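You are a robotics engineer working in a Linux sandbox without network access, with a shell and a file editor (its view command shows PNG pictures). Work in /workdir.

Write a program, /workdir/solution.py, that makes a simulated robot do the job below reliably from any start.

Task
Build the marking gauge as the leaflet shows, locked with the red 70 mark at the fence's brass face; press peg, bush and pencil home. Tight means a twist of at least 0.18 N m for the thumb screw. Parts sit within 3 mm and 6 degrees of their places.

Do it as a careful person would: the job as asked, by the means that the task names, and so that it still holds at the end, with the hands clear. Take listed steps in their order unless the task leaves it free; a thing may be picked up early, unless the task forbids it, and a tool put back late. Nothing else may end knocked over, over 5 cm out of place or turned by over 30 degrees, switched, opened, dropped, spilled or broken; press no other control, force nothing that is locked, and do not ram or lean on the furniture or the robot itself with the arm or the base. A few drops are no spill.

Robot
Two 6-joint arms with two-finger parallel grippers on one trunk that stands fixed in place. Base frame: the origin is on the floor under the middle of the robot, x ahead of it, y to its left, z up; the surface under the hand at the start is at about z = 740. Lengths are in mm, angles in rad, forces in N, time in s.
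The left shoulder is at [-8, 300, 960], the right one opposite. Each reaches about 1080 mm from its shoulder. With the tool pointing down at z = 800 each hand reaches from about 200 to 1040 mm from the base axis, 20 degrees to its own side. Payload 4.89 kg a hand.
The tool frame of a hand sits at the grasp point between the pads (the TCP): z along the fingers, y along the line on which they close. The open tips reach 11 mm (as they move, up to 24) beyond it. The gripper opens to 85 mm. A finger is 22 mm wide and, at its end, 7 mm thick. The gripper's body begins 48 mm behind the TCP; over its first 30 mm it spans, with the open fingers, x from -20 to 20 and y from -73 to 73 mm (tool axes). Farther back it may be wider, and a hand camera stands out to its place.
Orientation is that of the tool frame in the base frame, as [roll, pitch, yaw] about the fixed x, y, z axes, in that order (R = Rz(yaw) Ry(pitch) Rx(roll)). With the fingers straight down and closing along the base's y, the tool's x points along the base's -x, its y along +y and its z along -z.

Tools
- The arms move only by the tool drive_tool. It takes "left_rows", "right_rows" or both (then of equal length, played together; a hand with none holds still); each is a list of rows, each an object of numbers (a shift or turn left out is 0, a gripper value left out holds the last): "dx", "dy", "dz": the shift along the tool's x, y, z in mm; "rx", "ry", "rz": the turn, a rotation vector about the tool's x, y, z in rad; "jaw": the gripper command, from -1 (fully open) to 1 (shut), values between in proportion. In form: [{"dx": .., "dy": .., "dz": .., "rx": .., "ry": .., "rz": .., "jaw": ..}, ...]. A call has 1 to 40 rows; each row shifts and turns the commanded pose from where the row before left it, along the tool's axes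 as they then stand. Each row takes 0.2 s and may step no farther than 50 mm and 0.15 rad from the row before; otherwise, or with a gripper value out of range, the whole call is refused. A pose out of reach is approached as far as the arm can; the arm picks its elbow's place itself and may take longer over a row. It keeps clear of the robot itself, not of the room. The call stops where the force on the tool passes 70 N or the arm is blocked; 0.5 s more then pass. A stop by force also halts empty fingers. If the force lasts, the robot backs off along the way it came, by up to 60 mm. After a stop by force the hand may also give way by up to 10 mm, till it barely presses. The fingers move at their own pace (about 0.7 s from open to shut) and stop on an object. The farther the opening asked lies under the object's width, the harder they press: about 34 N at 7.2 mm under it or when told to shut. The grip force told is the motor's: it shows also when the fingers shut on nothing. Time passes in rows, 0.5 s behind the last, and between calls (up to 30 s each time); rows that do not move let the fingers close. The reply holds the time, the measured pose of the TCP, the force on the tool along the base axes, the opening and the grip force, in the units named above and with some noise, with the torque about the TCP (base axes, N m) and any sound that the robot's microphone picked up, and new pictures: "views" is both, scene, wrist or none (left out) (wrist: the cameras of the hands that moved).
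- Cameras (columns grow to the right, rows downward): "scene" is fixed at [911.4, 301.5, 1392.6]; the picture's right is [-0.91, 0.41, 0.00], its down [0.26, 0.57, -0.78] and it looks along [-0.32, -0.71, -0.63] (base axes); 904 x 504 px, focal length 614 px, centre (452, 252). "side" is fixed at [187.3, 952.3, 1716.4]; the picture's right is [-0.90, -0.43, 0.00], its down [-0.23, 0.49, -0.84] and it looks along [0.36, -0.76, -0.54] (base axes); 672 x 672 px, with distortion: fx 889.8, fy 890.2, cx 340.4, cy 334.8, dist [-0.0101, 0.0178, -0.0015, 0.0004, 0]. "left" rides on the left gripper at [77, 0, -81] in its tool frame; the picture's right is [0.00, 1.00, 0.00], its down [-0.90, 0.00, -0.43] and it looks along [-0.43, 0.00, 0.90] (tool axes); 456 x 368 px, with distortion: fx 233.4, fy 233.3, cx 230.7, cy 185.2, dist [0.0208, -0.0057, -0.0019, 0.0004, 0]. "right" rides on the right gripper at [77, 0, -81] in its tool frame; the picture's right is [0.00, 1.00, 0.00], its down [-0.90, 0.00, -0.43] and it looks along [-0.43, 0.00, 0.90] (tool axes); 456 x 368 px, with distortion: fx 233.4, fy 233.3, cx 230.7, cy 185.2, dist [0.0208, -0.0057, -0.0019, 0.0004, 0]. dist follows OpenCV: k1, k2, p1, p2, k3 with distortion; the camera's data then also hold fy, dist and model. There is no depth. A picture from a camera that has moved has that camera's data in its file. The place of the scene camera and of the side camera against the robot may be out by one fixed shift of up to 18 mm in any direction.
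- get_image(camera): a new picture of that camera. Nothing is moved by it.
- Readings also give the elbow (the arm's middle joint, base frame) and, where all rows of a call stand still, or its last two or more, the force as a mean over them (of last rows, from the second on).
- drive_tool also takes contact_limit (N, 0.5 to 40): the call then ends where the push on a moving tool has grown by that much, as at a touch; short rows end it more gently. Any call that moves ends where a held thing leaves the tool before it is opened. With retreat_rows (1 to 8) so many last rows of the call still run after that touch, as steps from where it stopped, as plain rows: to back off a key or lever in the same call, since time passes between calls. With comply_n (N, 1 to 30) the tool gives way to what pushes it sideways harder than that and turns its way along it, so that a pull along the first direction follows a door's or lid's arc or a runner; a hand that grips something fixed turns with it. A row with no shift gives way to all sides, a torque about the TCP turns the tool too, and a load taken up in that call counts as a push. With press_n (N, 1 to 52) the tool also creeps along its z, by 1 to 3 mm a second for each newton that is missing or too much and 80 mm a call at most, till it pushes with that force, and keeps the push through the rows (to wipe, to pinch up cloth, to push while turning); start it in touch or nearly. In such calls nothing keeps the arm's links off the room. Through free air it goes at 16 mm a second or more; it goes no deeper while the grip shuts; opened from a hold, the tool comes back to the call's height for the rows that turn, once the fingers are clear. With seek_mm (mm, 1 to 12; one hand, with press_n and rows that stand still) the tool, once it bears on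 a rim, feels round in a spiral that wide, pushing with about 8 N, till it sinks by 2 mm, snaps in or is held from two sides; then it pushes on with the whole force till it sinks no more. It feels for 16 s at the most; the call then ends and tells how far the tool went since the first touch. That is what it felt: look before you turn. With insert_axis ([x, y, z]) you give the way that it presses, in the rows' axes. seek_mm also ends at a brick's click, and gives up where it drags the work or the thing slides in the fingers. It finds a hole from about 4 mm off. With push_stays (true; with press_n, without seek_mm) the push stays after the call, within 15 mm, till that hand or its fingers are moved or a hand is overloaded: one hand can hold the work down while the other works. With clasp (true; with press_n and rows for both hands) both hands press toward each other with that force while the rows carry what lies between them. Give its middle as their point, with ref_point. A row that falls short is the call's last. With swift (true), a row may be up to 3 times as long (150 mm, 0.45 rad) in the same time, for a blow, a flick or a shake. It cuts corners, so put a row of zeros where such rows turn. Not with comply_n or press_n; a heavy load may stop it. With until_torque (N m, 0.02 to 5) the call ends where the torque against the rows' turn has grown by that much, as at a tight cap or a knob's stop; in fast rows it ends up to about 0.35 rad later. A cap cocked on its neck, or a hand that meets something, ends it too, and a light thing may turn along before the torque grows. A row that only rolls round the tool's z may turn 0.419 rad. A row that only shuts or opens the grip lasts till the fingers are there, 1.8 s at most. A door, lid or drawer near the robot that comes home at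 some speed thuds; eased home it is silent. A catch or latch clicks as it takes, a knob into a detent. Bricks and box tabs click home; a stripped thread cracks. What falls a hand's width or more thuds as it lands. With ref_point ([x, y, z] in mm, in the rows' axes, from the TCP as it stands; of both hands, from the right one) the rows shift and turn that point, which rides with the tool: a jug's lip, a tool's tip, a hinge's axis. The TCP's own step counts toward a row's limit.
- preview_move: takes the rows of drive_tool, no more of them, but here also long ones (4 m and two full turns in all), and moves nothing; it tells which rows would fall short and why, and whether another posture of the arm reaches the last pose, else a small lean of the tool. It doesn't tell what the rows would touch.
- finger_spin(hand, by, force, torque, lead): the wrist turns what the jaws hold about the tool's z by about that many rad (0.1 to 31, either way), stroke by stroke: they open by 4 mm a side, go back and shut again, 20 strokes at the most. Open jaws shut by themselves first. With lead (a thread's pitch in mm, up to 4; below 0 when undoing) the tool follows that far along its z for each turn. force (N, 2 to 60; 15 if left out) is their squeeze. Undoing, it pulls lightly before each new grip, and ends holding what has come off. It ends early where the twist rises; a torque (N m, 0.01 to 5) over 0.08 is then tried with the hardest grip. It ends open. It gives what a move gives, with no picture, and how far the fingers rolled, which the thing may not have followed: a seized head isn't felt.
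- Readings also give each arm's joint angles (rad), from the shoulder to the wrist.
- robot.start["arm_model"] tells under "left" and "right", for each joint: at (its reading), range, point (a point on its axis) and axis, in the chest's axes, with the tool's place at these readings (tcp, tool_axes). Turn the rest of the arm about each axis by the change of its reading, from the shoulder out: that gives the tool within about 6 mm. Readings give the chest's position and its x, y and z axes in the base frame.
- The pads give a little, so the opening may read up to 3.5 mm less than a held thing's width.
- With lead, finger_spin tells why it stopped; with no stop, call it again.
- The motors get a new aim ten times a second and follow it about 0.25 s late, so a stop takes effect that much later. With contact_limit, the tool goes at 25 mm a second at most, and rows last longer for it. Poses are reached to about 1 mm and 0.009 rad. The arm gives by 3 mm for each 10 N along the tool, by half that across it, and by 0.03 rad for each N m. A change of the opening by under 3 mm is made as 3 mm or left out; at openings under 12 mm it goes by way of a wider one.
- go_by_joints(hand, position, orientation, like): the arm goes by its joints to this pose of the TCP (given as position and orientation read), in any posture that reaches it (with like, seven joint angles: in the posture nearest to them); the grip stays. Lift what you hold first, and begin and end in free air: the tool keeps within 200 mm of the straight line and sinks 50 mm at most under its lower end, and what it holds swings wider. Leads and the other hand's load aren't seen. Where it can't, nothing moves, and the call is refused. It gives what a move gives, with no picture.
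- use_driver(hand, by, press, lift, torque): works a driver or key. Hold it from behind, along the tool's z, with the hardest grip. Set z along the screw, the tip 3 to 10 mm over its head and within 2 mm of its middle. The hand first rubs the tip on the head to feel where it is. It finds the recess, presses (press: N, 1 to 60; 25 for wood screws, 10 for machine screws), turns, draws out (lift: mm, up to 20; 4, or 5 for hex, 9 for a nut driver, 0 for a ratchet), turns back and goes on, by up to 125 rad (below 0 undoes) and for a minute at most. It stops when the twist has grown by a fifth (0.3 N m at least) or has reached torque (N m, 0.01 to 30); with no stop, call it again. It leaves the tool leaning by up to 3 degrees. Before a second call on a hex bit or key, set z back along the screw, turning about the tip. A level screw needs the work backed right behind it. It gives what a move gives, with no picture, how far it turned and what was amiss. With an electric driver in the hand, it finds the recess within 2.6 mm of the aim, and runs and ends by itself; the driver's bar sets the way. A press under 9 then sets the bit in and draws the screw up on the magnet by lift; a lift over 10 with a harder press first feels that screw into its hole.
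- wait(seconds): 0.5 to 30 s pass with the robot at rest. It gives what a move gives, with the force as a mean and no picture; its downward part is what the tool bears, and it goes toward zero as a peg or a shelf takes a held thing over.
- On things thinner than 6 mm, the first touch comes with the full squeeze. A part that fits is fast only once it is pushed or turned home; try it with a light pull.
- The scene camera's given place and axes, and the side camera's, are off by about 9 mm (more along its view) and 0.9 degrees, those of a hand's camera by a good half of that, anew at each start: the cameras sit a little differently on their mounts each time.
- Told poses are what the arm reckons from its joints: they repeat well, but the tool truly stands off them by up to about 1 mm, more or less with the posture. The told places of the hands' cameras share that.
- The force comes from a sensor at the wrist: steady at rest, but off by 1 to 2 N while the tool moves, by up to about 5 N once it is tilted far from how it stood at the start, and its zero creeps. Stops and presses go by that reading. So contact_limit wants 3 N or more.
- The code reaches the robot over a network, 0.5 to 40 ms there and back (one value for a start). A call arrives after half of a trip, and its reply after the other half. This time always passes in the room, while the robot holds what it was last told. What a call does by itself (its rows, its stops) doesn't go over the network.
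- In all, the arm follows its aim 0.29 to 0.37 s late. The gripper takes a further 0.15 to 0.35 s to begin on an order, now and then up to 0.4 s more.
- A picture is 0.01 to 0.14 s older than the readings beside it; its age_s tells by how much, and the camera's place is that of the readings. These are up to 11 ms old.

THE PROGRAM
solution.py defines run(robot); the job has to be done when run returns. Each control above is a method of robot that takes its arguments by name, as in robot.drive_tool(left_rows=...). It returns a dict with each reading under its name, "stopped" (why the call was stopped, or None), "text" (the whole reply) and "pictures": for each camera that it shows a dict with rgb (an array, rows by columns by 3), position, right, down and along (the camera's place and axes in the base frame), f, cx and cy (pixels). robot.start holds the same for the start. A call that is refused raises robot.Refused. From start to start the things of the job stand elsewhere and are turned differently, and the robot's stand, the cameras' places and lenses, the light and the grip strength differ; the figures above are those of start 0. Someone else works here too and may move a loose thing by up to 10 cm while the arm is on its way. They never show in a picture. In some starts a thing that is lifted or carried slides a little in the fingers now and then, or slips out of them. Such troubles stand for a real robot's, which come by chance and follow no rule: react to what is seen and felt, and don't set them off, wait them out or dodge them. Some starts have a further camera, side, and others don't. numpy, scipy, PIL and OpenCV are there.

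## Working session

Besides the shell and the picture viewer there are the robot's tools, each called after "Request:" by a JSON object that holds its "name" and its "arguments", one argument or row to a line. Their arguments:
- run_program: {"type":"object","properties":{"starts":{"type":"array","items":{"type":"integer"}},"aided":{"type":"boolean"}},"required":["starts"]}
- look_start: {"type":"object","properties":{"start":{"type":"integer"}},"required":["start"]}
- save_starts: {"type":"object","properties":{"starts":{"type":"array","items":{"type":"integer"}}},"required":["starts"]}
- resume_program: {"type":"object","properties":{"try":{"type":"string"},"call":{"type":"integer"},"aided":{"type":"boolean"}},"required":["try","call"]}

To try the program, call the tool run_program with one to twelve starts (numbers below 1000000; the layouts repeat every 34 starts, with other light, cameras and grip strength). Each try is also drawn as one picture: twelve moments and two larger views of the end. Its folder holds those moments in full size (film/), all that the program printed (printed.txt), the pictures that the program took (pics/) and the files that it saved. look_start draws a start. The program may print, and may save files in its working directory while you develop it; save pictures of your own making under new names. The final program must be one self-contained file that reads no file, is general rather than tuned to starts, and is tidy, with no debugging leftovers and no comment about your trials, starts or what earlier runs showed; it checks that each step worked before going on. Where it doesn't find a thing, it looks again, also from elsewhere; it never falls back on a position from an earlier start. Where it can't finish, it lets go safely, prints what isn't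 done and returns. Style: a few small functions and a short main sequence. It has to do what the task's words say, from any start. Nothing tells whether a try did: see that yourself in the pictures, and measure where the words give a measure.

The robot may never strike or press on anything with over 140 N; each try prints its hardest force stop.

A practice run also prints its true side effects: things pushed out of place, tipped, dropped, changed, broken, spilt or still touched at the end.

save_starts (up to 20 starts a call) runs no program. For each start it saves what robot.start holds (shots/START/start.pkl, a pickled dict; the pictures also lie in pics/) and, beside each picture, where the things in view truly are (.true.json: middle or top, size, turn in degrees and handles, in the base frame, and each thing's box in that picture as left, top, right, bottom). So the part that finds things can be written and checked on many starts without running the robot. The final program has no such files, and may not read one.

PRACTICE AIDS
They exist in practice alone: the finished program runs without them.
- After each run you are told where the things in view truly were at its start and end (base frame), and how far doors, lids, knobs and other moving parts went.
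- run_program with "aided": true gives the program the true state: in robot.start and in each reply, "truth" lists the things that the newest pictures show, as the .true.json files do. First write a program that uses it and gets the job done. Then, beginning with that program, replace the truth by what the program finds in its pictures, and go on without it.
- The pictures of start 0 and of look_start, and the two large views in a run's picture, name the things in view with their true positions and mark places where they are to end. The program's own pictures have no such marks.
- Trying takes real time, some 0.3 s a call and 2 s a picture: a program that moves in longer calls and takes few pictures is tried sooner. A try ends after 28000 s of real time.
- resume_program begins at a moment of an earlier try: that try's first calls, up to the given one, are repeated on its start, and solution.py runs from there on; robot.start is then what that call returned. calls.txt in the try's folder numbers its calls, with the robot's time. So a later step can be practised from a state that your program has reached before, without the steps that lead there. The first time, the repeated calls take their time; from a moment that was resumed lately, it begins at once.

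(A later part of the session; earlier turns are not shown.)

View /workdir/runs/047_start171/film.png

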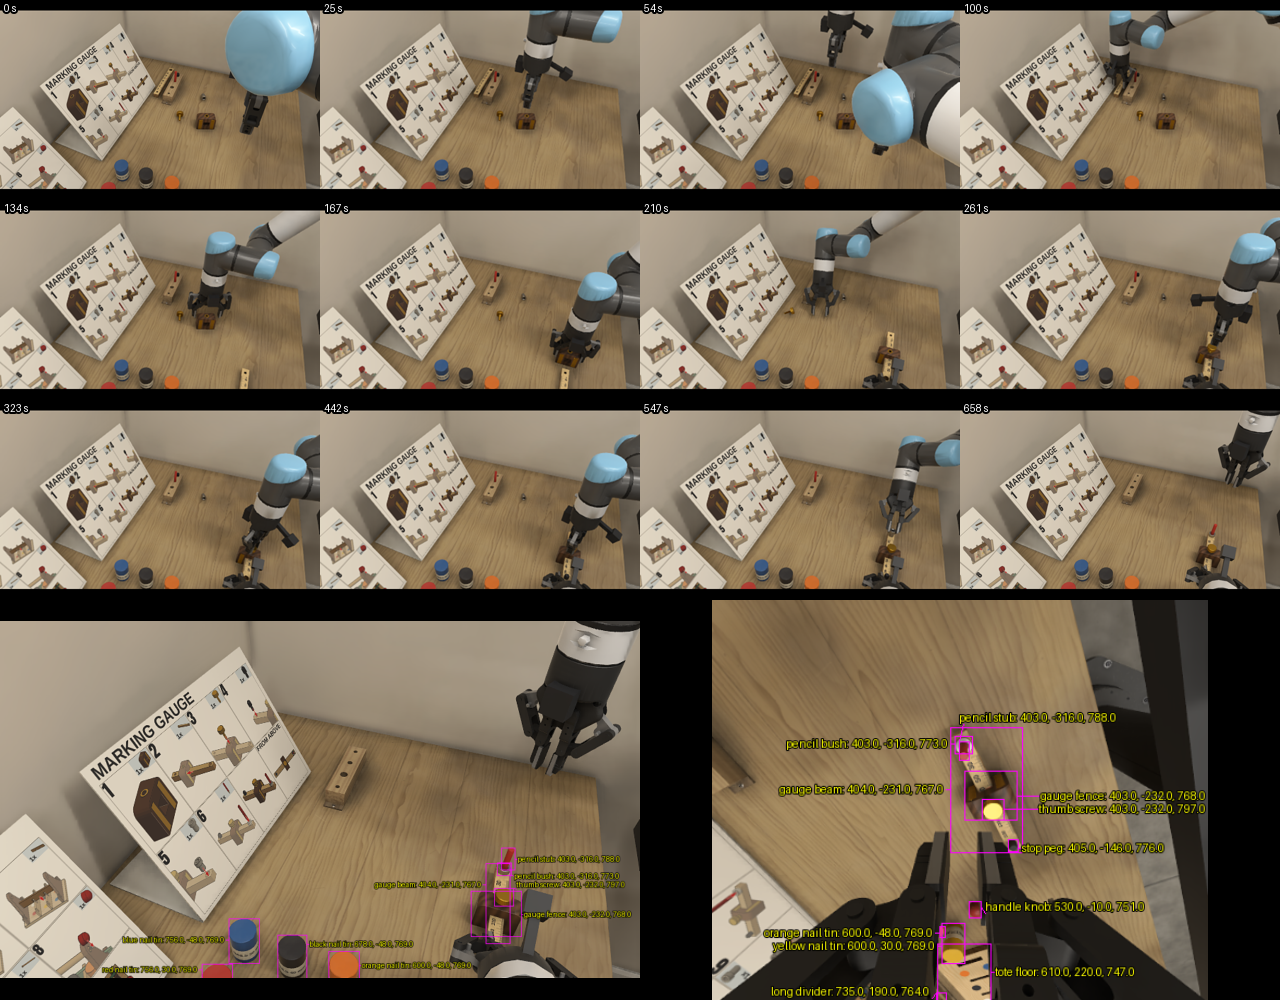

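Request:
{"name": "run_program", "arguments": {
  "starts": [182,183,184,185,186,187,188,189,190,191,192,193]
}}

```text
start 182: the program ran to its end; ended at 1156 s after 728 calls; force stops 0; side effects: none; picture: runs/048_start182/film.png
truly, at the start (base frame, mm): gauge fence middle [561.0, -361.0, 768.0], turned 92.0 degrees; gauge beam middle [691.0, -191.0, 749.0], turned 140.0 degrees; thumb screw middle [779.0, -338.0, 753.0], turned 24.0 degrees; stop peg middle [785.0, -553.0, 775.0], turned -90.0 degrees; pencil bush middle [848.0, -503.0, 750.0], turned -142.0 degrees; pencil stub middle [784.0, -510.0, 786.0], turned -90.0 degrees; handle knob middle [580.0, -10.0, 751.0], turned -90.0 degrees; orange nail tin middle [650.0, -48.0, 769.0], turned -113.0 degrees; yellow nail tin middle [650.0, 30.0, 769.0], turned -130.0 degrees; black nail tin middle [728.0, -48.0, 769.0], turned -79.0 degrees; white nail tin middle [728.0, 30.0, 769.0], turned -96.0 degrees
truly, at the end (base frame, mm): gauge fence middle [452.0, -228.0, 768.0], turned -91.0 degrees; gauge beam middle [453.0, -230.0, 767.0], turned -91.0 degrees; thumb screw middle [452.0, -228.0, 797.0], turned -152.0 degrees; stop peg middle [454.0, -145.0, 776.0], turned 12.0 degrees; pencil bush middle [824.0, -468.0, 754.0], turned -122.0 degrees; pencil stub middle [784.0, -510.0, 786.0], turned -90.0 degrees; handle knob middle [580.0, -10.0, 751.0], turned -90.0 degrees; orange nail tin middle [650.0, -48.0, 769.0], turned -113.0 degrees; yellow nail tin middle [650.0, 30.0, 769.0], turned -130.0 degrees; black nail tin middle [728.0, -48.0, 769.0], turned -79.0 degrees; white nail tin middle [728.0, 30.0, 769.0], turned -96.0 degrees; blue nail tin middle [806.0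, -48.0, 769.0], turned -45.0 degrees; red nail tin middle [806.0, 30.0, 769.0], turned -62.0 degrees; marking gauge leaflet middle [996.0, -406.0, 873.0], turned -90.0 degrees; tote floor middle [660.0, 220.0, 747.0], turned -90.0 degrees; long divider middle [785.0, 190.0, 764.0], turned -90.0 degrees
Mishap: the beam has slipped out of the fingers.
Mishap: the beam has slipped out of the fingers.
Mishap: the beam does not go into its hole.
Mishap: the screw has slipped out of the fingers.
Mishap: the bush has slipped out of the fingers.
Mishap: the bush is not found where it can be gripped.
Mishap: the bush is not found where it can be gripped.
Mishap: the bush is not found where it can be gripped.
Mishap: the bush is not found where it can be gripped.
Mishap: the bush is not found where it can be gripped.
Mishap: the bush is not found where it can be gripped.
Mishap: the bush is not found where it can be gripped.
Mishap: the bush is not found where it can be gripped.
Mishap: the bush is not found where it can be gripped.
Mishap: the bush is not found where it can be gripped.
Mishap: the bush is not found where it can be gripped.
Mishap: the bush is not found where it can be gripped.
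Mishap: the bush is not found where it can be gripped.
Not done: bush; pencil

start 183: the program ran to its end; ended at 568 s after 375 calls; force stops 0; side effects: none; picture: runs/048_start183/film.png
truly, at the start (base frame, mm): gauge fence middle [683.0, -345.0, 768.0], turned -41.0 degrees; gauge beam middle [694.0, -186.0, 749.0], turned -100.0 degrees; thumb screw middle [799.0, -417.0, 753.0], turned -60.0 degrees; stop peg middle [735.0, -503.0, 775.0], turned -90.0 degrees; pencil bush middle [816.0, -270.0, 750.0], turned -63.0 degrees; pencil stub middle [734.0, -460.0, 786.0], turned -90.0 degrees; orange nail tin middle [600.0, 2.0, 769.0], turned -113.0 degrees; handle knob middle [530.0, 40.0, 751.0], turned -90.0 degrees; yellow nail tin middle [600.0, 80.0, 769.0], turned -130.0 degrees; black nail tin middle [678.0, 2.0, 769.0], turned -79.0 degrees; white nail tin middle [678.0, 80.0, 769.0], turned -96.0 degrees; blue nail tin middle [756.0, 2.0, 769.0], turned -45.0 degrees; red nail tin middle [756.0, 80.0, 769.0], turned -62.0 degrees
truly, at the end (base frame, mm): gauge fence middle [400.0, -235.0, 768.0], turned -90.0 degrees; gauge beam middle [400.0, -236.0, 767.0], turned -90.0 degrees; thumb screw middle [400.0, -235.0, 797.0], turned 117.0 degrees; stop peg middle [400.0, -151.0, 776.0], turned 31.0 degrees; pencil bush middle [400.0, -321.0, 773.0], turned 134.0 degrees; pencil stub middle [400.0, -321.0, 788.0], turned -119.0 degrees; handle knob middle [530.0, 40.0, 751.0], turned -90.0 degrees; orange nail tin middle [600.0, 2.0, 769.0], turned -113.0 degrees; yellow nail tin middle [600.0, 80.0, 769.0], turned -130.0 degrees; black nail tin middle [678.0, 2.0, 769.0], turned -79.0 degrees; white nail tin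 middle [678.0, 80.0, 769.0], turned -96.0 degrees; blue nail tin middle [756.0, 2.0, 769.0], turned -45.0 degrees; red nail tin middle [756.0, 80.0, 769.0], turned -62.0 degrees; tote floor middle [610.0, 270.0, 747.0], turned -90.0 degrees
Mishap: the screw is not where it was.

start 184: the program ran to its end; ended at 728 s after 435 calls; force stops 0; side effects: none; picture: runs/048_start184/film.png
truly, at the start (base frame, mm): gauge fence middle [513.0, -419.0, 768.0], turned 113.0 degrees; gauge beam middle [593.0, -129.0, 749.0], turned 178.0 degrees; thumb screw middle [726.0, -246.0, 753.0], turned -121.0 degrees; stop peg middle [735.0, -453.0, 775.0], turned -90.0 degrees; pencil bush middle [802.0, -297.0, 750.0], turned -139.0 degrees; pencil stub middle [734.0, -410.0, 786.0], turned -90.0 degrees; orange nail tin middle [600.0, 52.0, 769.0], turned -113.0 degrees; black nail tin middle [678.0, 52.0, 769.0], turned -79.0 degrees; yellow nail tin middle [600.0, 130.0, 769.0], turned -130.0 degrees; handle knob middle [530.0, 90.0, 751.0], turned -90.0 degrees; white nail tin middle [678.0, 130.0, 769.0], turned -96.0 degrees; blue nail tin middle [756.0, 52.0, 769.0], turned -45.0 degrees; red nail tin middle [756.0, 130.0, 769.0], turned -62.0 degrees; long divider middle [735.0, 290.0, 764.0], turned -90.0 degrees; tote floor middle [610.0, 320.0, 747.0], turned -90.0 degrees
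truly, at the end (base frame, mm): gauge fence middle [501.0, -233.0, 768.0], turned -89.0 degrees; gauge beam middle [501.0, -234.0, 767.0], turned -90.0 degrees; thumb screw middle [501.0, -233.0, 797.0], turned -74.0 degrees; stop peg middle [501.0, -149.0, 776.0], turned -39.0 degrees; pencil bush middle [501.0, -319.0, 773.0], turned 152.0 degrees; pencil stub middle [501.0, -319.0, 788.0], turned -19.0 degrees; orange nail tin middle [600.0, 52.0, 769.0], turned -113.0 degrees; handle knob middle [530.0, 90.0, 751.0], turned -90.0 degrees; black nail tin middle [678.0, 52.0, 769.0], turned -79.0 degrees; yellow nail tin middle [600.0, 130.0, 769.0], turned -130.0 degrees; white nail tin middle [678.0, 130.0, 769.0], turned -96.0 degrees; blue nail tin middle [756.0, 52.0, 769.0], turned -45.0 degrees; tote floor middle [610.0, 320.0, 747.0], turned -90.0 degrees
Mishap: the peg has slipped out of the fingers.
Mishap: the peg is not found where it can be gripped.
Mishap: the peg is not found where it can be gripped.
Mishap: the pencil has slipped out of the fingers.

start 185: the program ran to its end; ended at 552 s after 360 calls; force stops 0; side effects: none; picture: runs/048_start185/film.png
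truly, at the start (base frame, mm): gauge fence middle [601.0, -299.0, 768.0], turned 125.0 degrees; gauge beam middle [790.0, -71.0, 749.0], turned 29.0 degrees; thumb screw middle [745.0, -172.0, 753.0], turned -45.0 degrees; stop peg middle [835.0, -453.0, 775.0], turned -90.0 degrees; pencil bush middle [806.0, -292.0, 749.0], turned 114.0 degrees; pencil stub middle [834.0, -411.0, 786.0], turned -90.0 degrees; orange nail tin middle [700.0, 52.0, 769.0], turned -113.0 degrees; handle knob middle [630.0, 90.0, 751.0], turned -90.0 degrees; yellow nail tin middle [700.0, 130.0, 769.0], turned -130.0 degrees; black nail tin middle [778.0, 52.0, 769.0], turned -79.0 degrees; white nail tin middle [778.0, 130.0, 769.0], turned -96.0 degrees; blue nail tin middle [856.0, 52.0, 769.0], turned -45.0 degrees; red nail tin middle [856.0, 130.0, 769.0], turned -62.0 degrees
truly, at the end (base frame, mm): gauge fence middle [503.0, -230.0, 768.0], turned -91.0 degrees; gauge beam middle [503.0, -230.0, 767.0], turned -90.0 degrees; thumb screw middle [503.0, -230.0, 797.0], turned 112.0 degrees; stop peg middle [503.0, -145.0, 776.0], turned 30.0 degrees; pencil bush middle [503.0, -315.0, 773.0], turned -166.0 degrees; pencil stub middle [503.0, -315.0, 788.0], turned 174.0 degrees; handle knob middle [630.0, 90.0, 751.0], turned -90.0 degrees; orange nail tin middle [700.0, 52.0, 769.0], turned -113.0 degrees; yellow nail tin middle [700.0, 130.0, 769.0], turned -130.0 degrees; black nail tin middle [778.0, 52.0, 769.0], turned -79.0 degrees; white nail tin middle [778.0, 130.0, 769.0], turned -96.0 degrees; blue nail tin middle [856.0, 52.0, 769.0], turned -45.0 degrees; red nail tin middle [856.0, 130.0, 769.0], turned -62.0 degrees

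start 186: the program ran to its end; ended at 628 s after 404 calls; force stops 0; side effects: none; picture: runs/048_start186/film.png
truly, at the start (base frame, mm): gauge fence middle [609.0, -265.0, 768.0], turned 108.0 degrees; gauge beam middle [697.0, -110.0, 749.0], turned 111.0 degrees; thumb screw middle [639.0, -413.0, 753.0], turned -87.0 degrees; stop peg middle [785.0, -453.0, 775.0], turned -90.0 degrees; pencil bush middle [709.0, -438.0, 750.0], turned -57.0 degrees; pencil stub middle [784.0, -410.0, 786.0], turned -90.0 degrees; orange nail tin middle [650.0, 52.0, 769.0], turned -113.0 degrees; handle knob middle [580.0, 90.0, 751.0], turned -90.0 degrees; yellow nail tin middle [650.0, 130.0, 769.0], turned -130.0 degrees; black nail tin middle [728.0, 52.0, 769.0], turned -79.0 degrees; white nail tin middle [728.0, 130.0, 769.0], turned -96.0 degrees; blue nail tin middle [806.0, 52.0, 769.0], turned -45.0 degrees; red nail tin middle [806.0, 130.0, 769.0], turned -62.0 degrees
truly, at the end (base frame, mm): gauge fence middle [453.0, -232.0, 768.0], turned -90.0 degrees; gauge beam middle [453.0, -232.0, 767.0], turned -90.0 degrees; thumb screw middle [453.0, -232.0, 797.0], turned -84.0 degrees; stop peg middle [453.0, -147.0, 776.0], turned 30.0 degrees; pencil bush middle [454.0, -317.0, 773.0], turned 136.0 degrees; pencil stub middle [454.0, -317.0, 788.0], turned -173.0 degrees; handle knob middle [580.0, 90.0, 751.0], turned -90.0 degrees; orange nail tin middle [650.0, 52.0, 769.0], turned -113.0 degrees; yellow nail tin middle [650.0, 130.0, 769.0], turned -130.0 degrees; black nail tin middle [728.0, 52.0, 769.0], turned -79.0 degrees; white nail tin middle [728.0, 130.0, 769.0], turned -96.0 degrees; blue nail tin middle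 [806.0, 52.0, 769.0], turned -45.0 degrees; red nail tin middle [806.0, 130.0, 769.0], turned -62.0 degrees
Mishap: the beam is not where it was.

start 187: the program ran to its end; ended at 628 s after 401 calls; force stops 0; side effects: none; picture: runs/048_start187/film.png
truly, at the start (base frame, mm): gauge fence middle [584.0, -279.0, 768.0], turned 171.0 degrees; gauge beam middle [801.0, -197.0, 749.0], turned 54.0 degrees; thumb screw middle [707.0, -385.0, 753.0], turned 97.0 degrees; stop peg middle [785.0, -503.0, 775.0], turned -90.0 degrees; pencil bush middle [690.0, -232.0, 750.0], turned 148.0 degrees; pencil stub middle [784.0, -460.0, 786.0], turned -90.0 degrees; orange nail tin middle [650.0, 2.0, 769.0], turned -113.0 degrees; handle knob middle [580.0, 40.0, 751.0], turned -90.0 degrees; yellow nail tin middle [650.0, 80.0, 769.0], turned -130.0 degrees; black nail tin middle [728.0, 2.0, 769.0], turned -79.0 degrees; white nail tin middle [728.0, 80.0, 769.0], turned -96.0 degrees; blue nail tin middle [806.0, 2.0, 769.0], turned -45.0 degrees; red nail tin middle [806.0, 80.0, 769.0], turned -62.0 degrees; tote floor middle [660.0, 270.0, 747.0], turned -90.0 degrees; long divider middle [785.0, 240.0, 764.0], turned -90.0 degrees; tote side middle [825.0, 240.0, 764.0], turned -90.0 degrees
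truly, at the end (base frame, mm): gauge fence middle [456.0, -232.0, 768.0], turned -91.0 degrees; gauge beam middle [456.0, -232.0, 767.0], turned -90.0 degrees; thumb screw middle [456.0, -232.0, 797.0], turned -10.0 degrees; stop peg middle [457.0, -147.0, 776.0], turned 29.0 degrees; pencil bush middle [455.0, -317.0, 773.0], turned 139.0 degrees; pencil stub middle [455.0, -317.0, 788.0], turned -174.0 degrees; handle knob middle [580.0, 40.0, 751.0], turned -90.0 degrees; orange nail tin middle [650.0, 2.0, 769.0], turned -113.0 degrees; yellow nail tin middle [650.0, 80.0, 769.0], turned -130.0 degrees; black nail tin middle [728.0, 2.0, 769.0], turned -79.0 degrees; white nail tin middle [728.0, 80.0, 769.0], turned -96.0 degrees; blue nail tin middle [806.0, 2.0, 769.0], turned -45.0 degrees; red nail tin middle [806.0, 80.0, 769.0], turned -62.0 degrees; tote floor middle [660.0, 270.0, 747.0], turned -90.0 degrees
Mishap: the screw is not in the fingers.

start 188: the program ran to its end; ended at 568 s after 372 calls; force stops 0; side effects: none; picture: runs/048_start188/film.png
truly, at the start (base frame, mm): gauge fence middle [621.0, -526.0, 768.0], turned -107.0 degrees; gauge beam middle [714.0, -327.0, 749.0], turned 65.0 degrees; thumb screw middle [540.0, -475.0, 753.0], turned 94.0 degrees; stop peg middle [735.0, -603.0, 775.0], turned -90.0 degrees; pencil bush middle [664.0, -339.0, 749.0], turned 165.0 degrees; pencil stub middle [734.0, -560.0, 786.0], turned -90.0 degrees; yellow nail tin middle [600.0, -20.0, 769.0], turned -130.0 degrees; orange nail tin middle [600.0, -98.0, 769.0], turned -113.0 degrees; handle knob middle [530.0, -60.0, 751.0], turned -90.0 degrees; white nail tin middle [678.0, -20.0, 769.0], turned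 -96.0 degrees; black nail tin middle [678.0, -98.0, 769.0], turned -79.0 degrees; red nail tin middle [756.0, -20.0, 769.0], turned -62.0 degrees; blue nail tin middle [756.0, -98.0, 769.0], turned -45.0 degrees; tote floor middle [610.0, 170.0, 747.0], turned -90.0 degrees; long divider middle [735.0, 140.0, 764.0], turned -90.0 degrees; tote side middle [775.0, 140.0, 764.0], turned -90.0 degrees
truly, at the end (base frame, mm): gauge fence middle [406.0, -232.0, 768.0], turned -92.0 degrees; gauge beam middle [406.0, -233.0, 767.0], turned -91.0 degrees; thumb screw middle [406.0, -232.0, 797.0], turned 14.0 degrees; stop peg middle [408.0, -148.0, 776.0], turned 14.0 degrees; pencil bush middle [404.0, -318.0, 773.0], turned -168.0 degrees; pencil stub middle [404.0, -318.0, 788.0], turned -66.0 degrees; handle knob middle [530.0, -60.0, 751.0], turned -90.0 degrees; orange nail tin middle [600.0, -98.0, 769.0], turned -113.0 degrees; yellow nail tin middle [600.0, -20.0, 769.0], turned -130.0 degrees; black nail tin middle [678.0, -98.0, 769.0], turned -79.0 degrees; white nail tin middle [678.0, -20.0, 769.0], turned -96.0 degrees; tote floor middle [610.0, 170.0, 747.0], turned -90.0 degrees; blue nail tin middle [756.0, -98.0, 769.0], turned -45.0 degrees; red nail tin middle [756.0, -20.0, 769.0], turned -62.0 degrees; long divider middle [735.0, 140.0, 764.0], turned -90.0 degrees
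Mishap: the screw has slipped out of the fingers.

start 189: the program ran to its end; ended at 571 s after 358 calls; force stops 0; side effects: none; picture: runs/048_start189/film.png
truly, at the start (base frame, mm): gauge fence middle [626.0, -225.0, 768.0], turned 78.0 degrees; gauge beam middle [683.0, -85.0, 749.0], turned 162.0 degrees; thumb screw middle [606.0, -444.0, 753.0], turned -27.0 degrees; stop peg middle [735.0, -503.0, 775.0], turned -90.0 degrees; pencil bush middle [643.0, -319.0, 750.0], turned 30.0 degrees; pencil stub middle [734.0, -460.0, 786.0], turned -90.0 degrees; orange nail tin middle [600.0, 2.0, 769.0], turned -113.0 degrees; black nail tin middle [678.0, 2.0, 769.0], turned -79.0 degrees; yellow nail tin middle [600.0, 80.0, 769.0], turned -130.0 degrees; handle knob middle [530.0, 40.0, 751.0], turned -90.0 degrees; white nail tin middle [678.0, 80.0, 769.0], turned -96.0 degrees; blue nail tin middle [756.0, 2.0, 769.0], turned -45.0 degrees; red nail tin middle [756.0, 80.0, 769.0], turned -62.0 degrees
truly, at the end (base frame, mm): gauge fence middle [406.0, -232.0, 768.0], turned -88.0 degrees; gauge beam middle [406.0, -232.0, 767.0], turned -88.0 degrees; thumb screw middle [406.0, -232.0, 797.0], turned -117.0 degrees; stop peg middle [404.0, -147.0, 776.0], turned 31.0 degrees; pencil bush middle [409.0, -317.0, 773.0], turned 116.0 degrees; pencil stub middle [409.0, -317.0, 788.0], turned -52.0 degrees; handle knob middle [530.0, 40.0, 751.0], turned -90.0 degrees; orange nail tin middle [600.0, 2.0, 769.0], turned -113.0 degrees; yellow nail tin middle [600.0, 80.0, 769.0], turned -130.0 degrees; black nail tin middle [678.0, 2.0, 769.0], turned -79.0 degrees; white nail tin middle [678.0, 80.0, 769.0], turned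 -96.0 degrees; blue nail tin middle [756.0, 2.0, 769.0], turned -45.0 degrees; red nail tin middle [756.0, 80.0, 769.0], turned -62.0 degrees; tote floor middle [610.0, 270.0, 747.0], turned -90.0 degrees
Mishap: the beam is not where it was.

start 190: the program ran to its end; ended at 631 s after 424 calls; force stops 0; side effects: none; picture: runs/048_start190/film.png
truly, at the start (base frame, mm): gauge fence middle [568.0, -324.0, 768.0], turned -41.0 degrees; gauge beam middle [578.0, -443.0, 749.0], turned -13.0 degrees; thumb screw middle [777.0, -573.0, 753.0], turned 91.0 degrees; stop peg middle [735.0, -503.0, 775.0], turned -90.0 degrees; pencil bush middle [680.0, -191.0, 750.0], turned 178.0 degrees; pencil stub middle [734.0, -460.0, 786.0], turned -90.0 degrees; handle knob middle [530.0, 40.0, 751.0], turned -90.0 degrees; orange nail tin middle [600.0, 2.0, 769.0], turned -113.0 degrees; yellow nail tin middle [600.0, 80.0, 769.0], turned -130.0 degrees
truly, at the end (base frame, mm): gauge fence middle [406.0, -234.0, 768.0], turned -91.0 degrees; gauge beam middle [406.0, -234.0, 767.0], turned -91.0 degrees; thumb screw middle [406.0, -234.0, 797.0], turned 152.0 degrees; stop peg middle [407.0, -149.0, 776.0], turned 29.0 degrees; pencil bush middle [405.0, -319.0, 773.0], turned 120.0 degrees; pencil stub middle [405.0, -319.0, 788.0], turned -84.0 degrees; handle knob middle [530.0, 40.0, 751.0], turned -90.0 degrees; orange nail tin middle [600.0, 2.0, 769.0], turned -113.0 degrees; yellow nail tin middle [600.0, 80.0, 769.0], turned -130.0 degrees; black nail tin middle [678.0, 2.0, 769.0], turned -79.0 degrees; white nail tin middle [678.0, 80.0, 769.0], turned -96.0 degrees; blue nail tin middle [756.0, 2.0, 769.0], turned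 -45.0 degrees; red nail tin middle [756.0, 80.0, 769.0], turned -62.0 degrees; tote floor middle [610.0, 270.0, 747.0], turned -90.0 degrees
Mishap: the beam has slipped out of the fingers.
Mishap: the screw has slipped out of the fingers.

start 191: the program ran to its end; ended at 823 s after 528 calls; force stops 0; side effects: none; picture: runs/048_start191/film.png
truly, at the start (base frame, mm): gauge fence middle [814.0, -235.0, 768.0], turned -55.0 degrees; gauge beam middle [820.0, -427.0, 749.0], turned 88.0 degrees; thumb screw middle [910.0, -58.0, 753.0], turned -30.0 degrees; stop peg middle [885.0, -453.0, 775.0], turned -90.0 degrees; pencil bush middle [798.0, -122.0, 750.0], turned 17.0 degrees; pencil stub middle [884.0, -410.0, 786.0], turned -90.0 degrees; handle knob middle [680.0, 90.0, 751.0], turned -90.0 degrees; orange nail tin middle [750.0, 52.0, 769.0], turned -113.0 degrees; yellow nail tin middle [750.0, 130.0, 769.0], turned -130.0 degrees; black nail tin middle [828.0, 52.0, 769.0], turned -79.0 degrees; white nail tin middle [828.0, 130.0, 769.0], turned -96.0 degrees
truly, at the end (base frame, mm): gauge fence middle [554.0, -230.0, 768.0], turned -89.0 degrees; gauge beam middle [555.0, -231.0, 767.0], turned -89.0 degrees; thumb screw middle [554.0, -230.0, 797.0], turned -178.0 degrees; stop peg middle [553.0, -146.0, 776.0], turned 31.0 degrees; pencil bush middle [556.0, -316.0, 773.0], turned 121.0 degrees; pencil stub middle [556.0, -316.0, 788.0], turned 56.0 degrees; handle knob middle [680.0, 90.0, 751.0], turned -90.0 degrees; orange nail tin middle [750.0, 52.0, 769.0], turned -113.0 degrees; yellow nail tin middle [750.0, 130.0, 769.0], turned -130.0 degrees; black nail tin middle [828.0, 52.0, 769.0],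 turned -79.0 degrees; white nail tin middle [828.0, 130.0, 769.0], turned -96.0 degrees; blue nail tin middle [906.0, 52.0, 769.0], turned -45.0 degrees; red nail tin middle [906.0, 130.0, 769.0], turned -62.0 degrees
Mishap: the beam has slipped out of the fingers.
Mishap: the screw has slipped out of the fingers.
Mishap: the screw has slipped out of the fingers.
Mishap: the bush has slipped out of the fingers.
Mishap: the pencil has slipped out of the fingers.

start 192: the program ran to its end; ended at 572 s after 374 calls; force stops 0; side effects: none; picture: runs/048_start192/film.png
truly, at the start (base frame, mm): gauge fence middle [595.0, -352.0, 768.0], turned 31.0 degrees; gauge beam middle [679.0, -166.0, 749.0], turned -75.0 degrees; thumb screw middle [578.0, -503.0, 753.0], turned -133.0 degrees; stop peg middle [785.0, -453.0, 775.0], turned -90.0 degrees; pencil bush middle [603.0, -141.0, 750.0], turned -77.0 degrees; pencil stub middle [784.0, -410.0, 786.0], turned -90.0 degrees; orange nail tin middle [650.0, 52.0, 769.0], turned -113.0 degrees; handle knob middle [580.0, 90.0, 751.0], turned -90.0 degrees; yellow nail tin middle [650.0, 130.0, 769.0], turned -130.0 degrees; black nail tin middle [728.0, 52.0, 769.0], turned -79.0 degrees
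truly, at the end (base frame, mm): gauge fence middle [456.0, -232.0, 768.0], turned -90.0 degrees; gauge beam middle [456.0, -233.0, 767.0], turned -89.0 degrees; thumb screw middle [456.0, -232.0, 797.0], turned -84.0 degrees; stop peg middle [455.0, -148.0, 776.0], turned 31.0 degrees; pencil bush middle [457.0, -318.0, 773.0], turned 120.0 degrees; pencil stub middle [457.0, -318.0, 788.0], turned 179.0 degrees; handle knob middle [580.0, 90.0, 751.0], turned -90.0 degrees; orange nail tin middle [650.0, 52.0, 769.0], turned -113.0 degrees; yellow nail tin middle [650.0, 130.0, 769.0], turned -130.0 degrees; black nail tin middle [728.0, 52.0, 769.0], turned -79.0 degrees; white nail tin middle [728.0, 130.0, 769.0], turned -96.0 degrees; blue nail tin middle [806.0, 52.0, 769.0], turned -45.0 degrees; red nail tin middle [806.0, 130.0, 769.0], turned -62.0 degrees
Mishap: the fence is not where it was.
Mishap: the fence stands the other way round.

start 193: the program ran to its end; ended at 552 s after 354 calls; force stops 0; side effects: none; picture: runs/048_start193/film.png
truly, at the start (base frame, mm): gauge fence middle [742.0, -224.0, 768.0], turned -140.0 degrees; gauge beam middle [707.0, -61.0, 749.0], turned 12.0 degrees; thumb screw middle [835.0, -438.0, 753.0], turned -143.0 degrees; stop peg middle [785.0, -453.0, 775.0], turned -90.0 degrees; pencil bush middle [846.0, -488.0, 750.0], turned -40.0 degrees; pencil stub middle [784.0, -411.0, 786.0], turned -90.0 degrees; orange nail tin middle [650.0, 52.0, 769.0], turned -113.0 degrees; handle knob middle [580.0, 90.0, 751.0], turned -90.0 degrees; yellow nail tin middle [650.0, 130.0, 769.0], turned -130.0 degrees; black nail tin middle [728.0, 52.0, 769.0], turned -79.0 degrees;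 white nail tin middle [728.0, 130.0, 769.0], turned -96.0 degrees; blue nail tin middle [806.0, 52.0, 769.0], turned -45.0 degrees; red nail tin middle [806.0, 130.0, 769.0], turned -62.0 degrees; tote floor middle [660.0, 320.0, 747.0], turned -90.0 degrees
truly, at the end (base frame, mm): gauge fence middle [453.0, -233.0, 768.0], turned -89.0 degrees; gauge beam middle [453.0, -233.0, 767.0], turned -90.0 degrees; thumb screw middle [453.0, -233.0, 797.0], turned -64.0 degrees; stop peg middle [453.0, -148.0, 776.0], turned 30.0 degrees; pencil bush middle [454.0, -318.0, 773.0], turned -10.0 degrees; pencil stub middle [454.0, -318.0, 788.0], turned -171.0 degrees; handle knob middle [580.0, 90.0, 751.0], turned -90.0 degrees; orange nail tin middle [650.0, 52.0, 769.0], turned -113.0 degrees; yellow nail tin middle [650.0, 130.0, 769.0], turned -130.0 degrees; black nail tin middle [728.0, 52.0, 769.0], turned -79.0 degrees; white nail tin middle [728.0, 130.0, 769.0], turned -96.0 degrees; blue nail tin middle [806.0, 52.0, 769.0], turned -45.0 degrees; red nail tin middle [806.0, 130.0, 769.0], turned -62.0 degrees
Mishap: the fence is not where it was.
```

```bash
cd /workdir; cat dev/p.py; ls runs/048_start182/pics/*.png | sed 's/.*\///; s/.png//' | tr '\n' ' ' | cut -c1-1500
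```

```text
# p.py run i j k ... : program's own pictures by index
import sys,glob
from PIL import Image,ImageDraw
fs=sorted(f for f in glob.glob(f'/workdir/runs/{sys.argv[1]}/pics/*.png') if 'scene' not in f and 'side' not in f)
a=sys.argv[2:]; sc=2 if 'big' in a else 1
ims=[]
for i in (int(x) for x in a if x!='big'):
    f=fs[i] if i<0 else [f for f in fs if int(f.split('/')[-1].split('_')[0])==i][0]
    im=Image.open(f).convert('RGB').resize((456*sc,368*sc),Image.BICUBIC); ImageDraw.Draw(im).text((4,4),f.split('/')[-1],fill=(255,0,0)); ims.append(im)
n=2 if sc==2 else 4; S=Image.new('RGB',(min(n,len(ims))*460*sc,-(-len(ims)//n)*370*sc))
for k,im in enumerate(ims): S.paste(im,(k%n*460*sc,k//n*370*sc))
S.save('/tmp/a.png')
000_left 000_right 000_scene 000_side 005_right 007_right 010_right 012_right 014_right 017_right 019_right 022_right 024_right 027_right 029_right 031_right 034_right 036_right 038_right 041_right 043_right 045_right 051_left 053_left 056_left 058_left 060_left 063_left 065_left 068_left 074_right 093_right 115_right 123_left 137_right 139_right 141_right 143_right 146_right 148_right 150_right 152_right 156_right 167_left 181_left 191_right 193_right 196_right 198_right 200_right 202_right 204_right 206_right 210_right 223_right 232_left 241_left 364_right 366_right 368_right 370_right 373_right 375_right 377_right 379_right 382_right 388_left 399_left 424_left 431_right 435_right 448_right 450_right 452_right 454_right 456_right 460_right 485_right 493_left 500_left 507_left 513_left 519_left 525_left 532_left 538_left 544_left 555_left 560_right 563_right 596_right 610_left 619_right 622_right 639_right 641_right 643_right 645_right 648_right 650_right 652_right 654_right 656_right 658_right 660_right 662_right 664_right 666_right 668_right 671_right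 673_right 675_right 677_right 679_right 681_right 683_right 685_right 687_right 689_right 691_right 693_right 695_right 697_right 700_right 702_right 704_right 706_right 708_right 710_right 712_right 714_right 716_right 718_right 720_right 723_right 725_right 727_right 729_right 731_right 733_right 735_right 737_right 739_right 741_right 743_right 745_right 747_right 749_right 751_right 754_right 756_right 758_right 760_right
```

View /workdir/runs/048_start182/film.png

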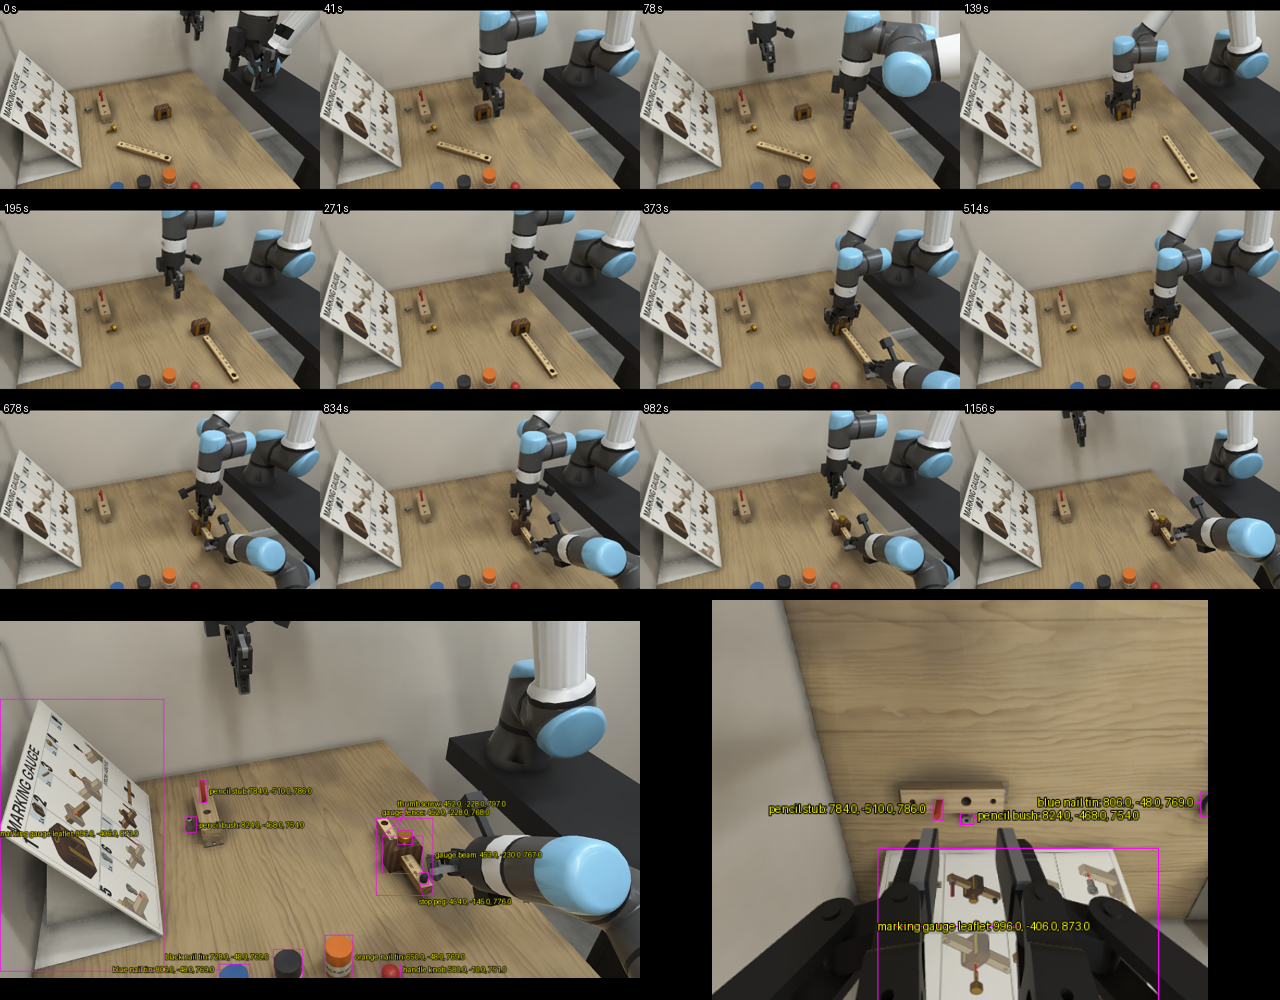

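```bash
cd /workdir && ls && cmp solution.py old/solution_v7.py && echo same && wc -l solution.py && ls runs | tail -15
```

```text
bench
dev
old
pics
runs
shots
solution.py
src
start0
summ.py
same
1391 solution.py
047_start179
047_start180
047_start181
048_start182
048_start183
048_start184
048_start185
048_start186
048_start187
048_start188
048_start189
048_start190
048_start191
048_start192
048_start193
```

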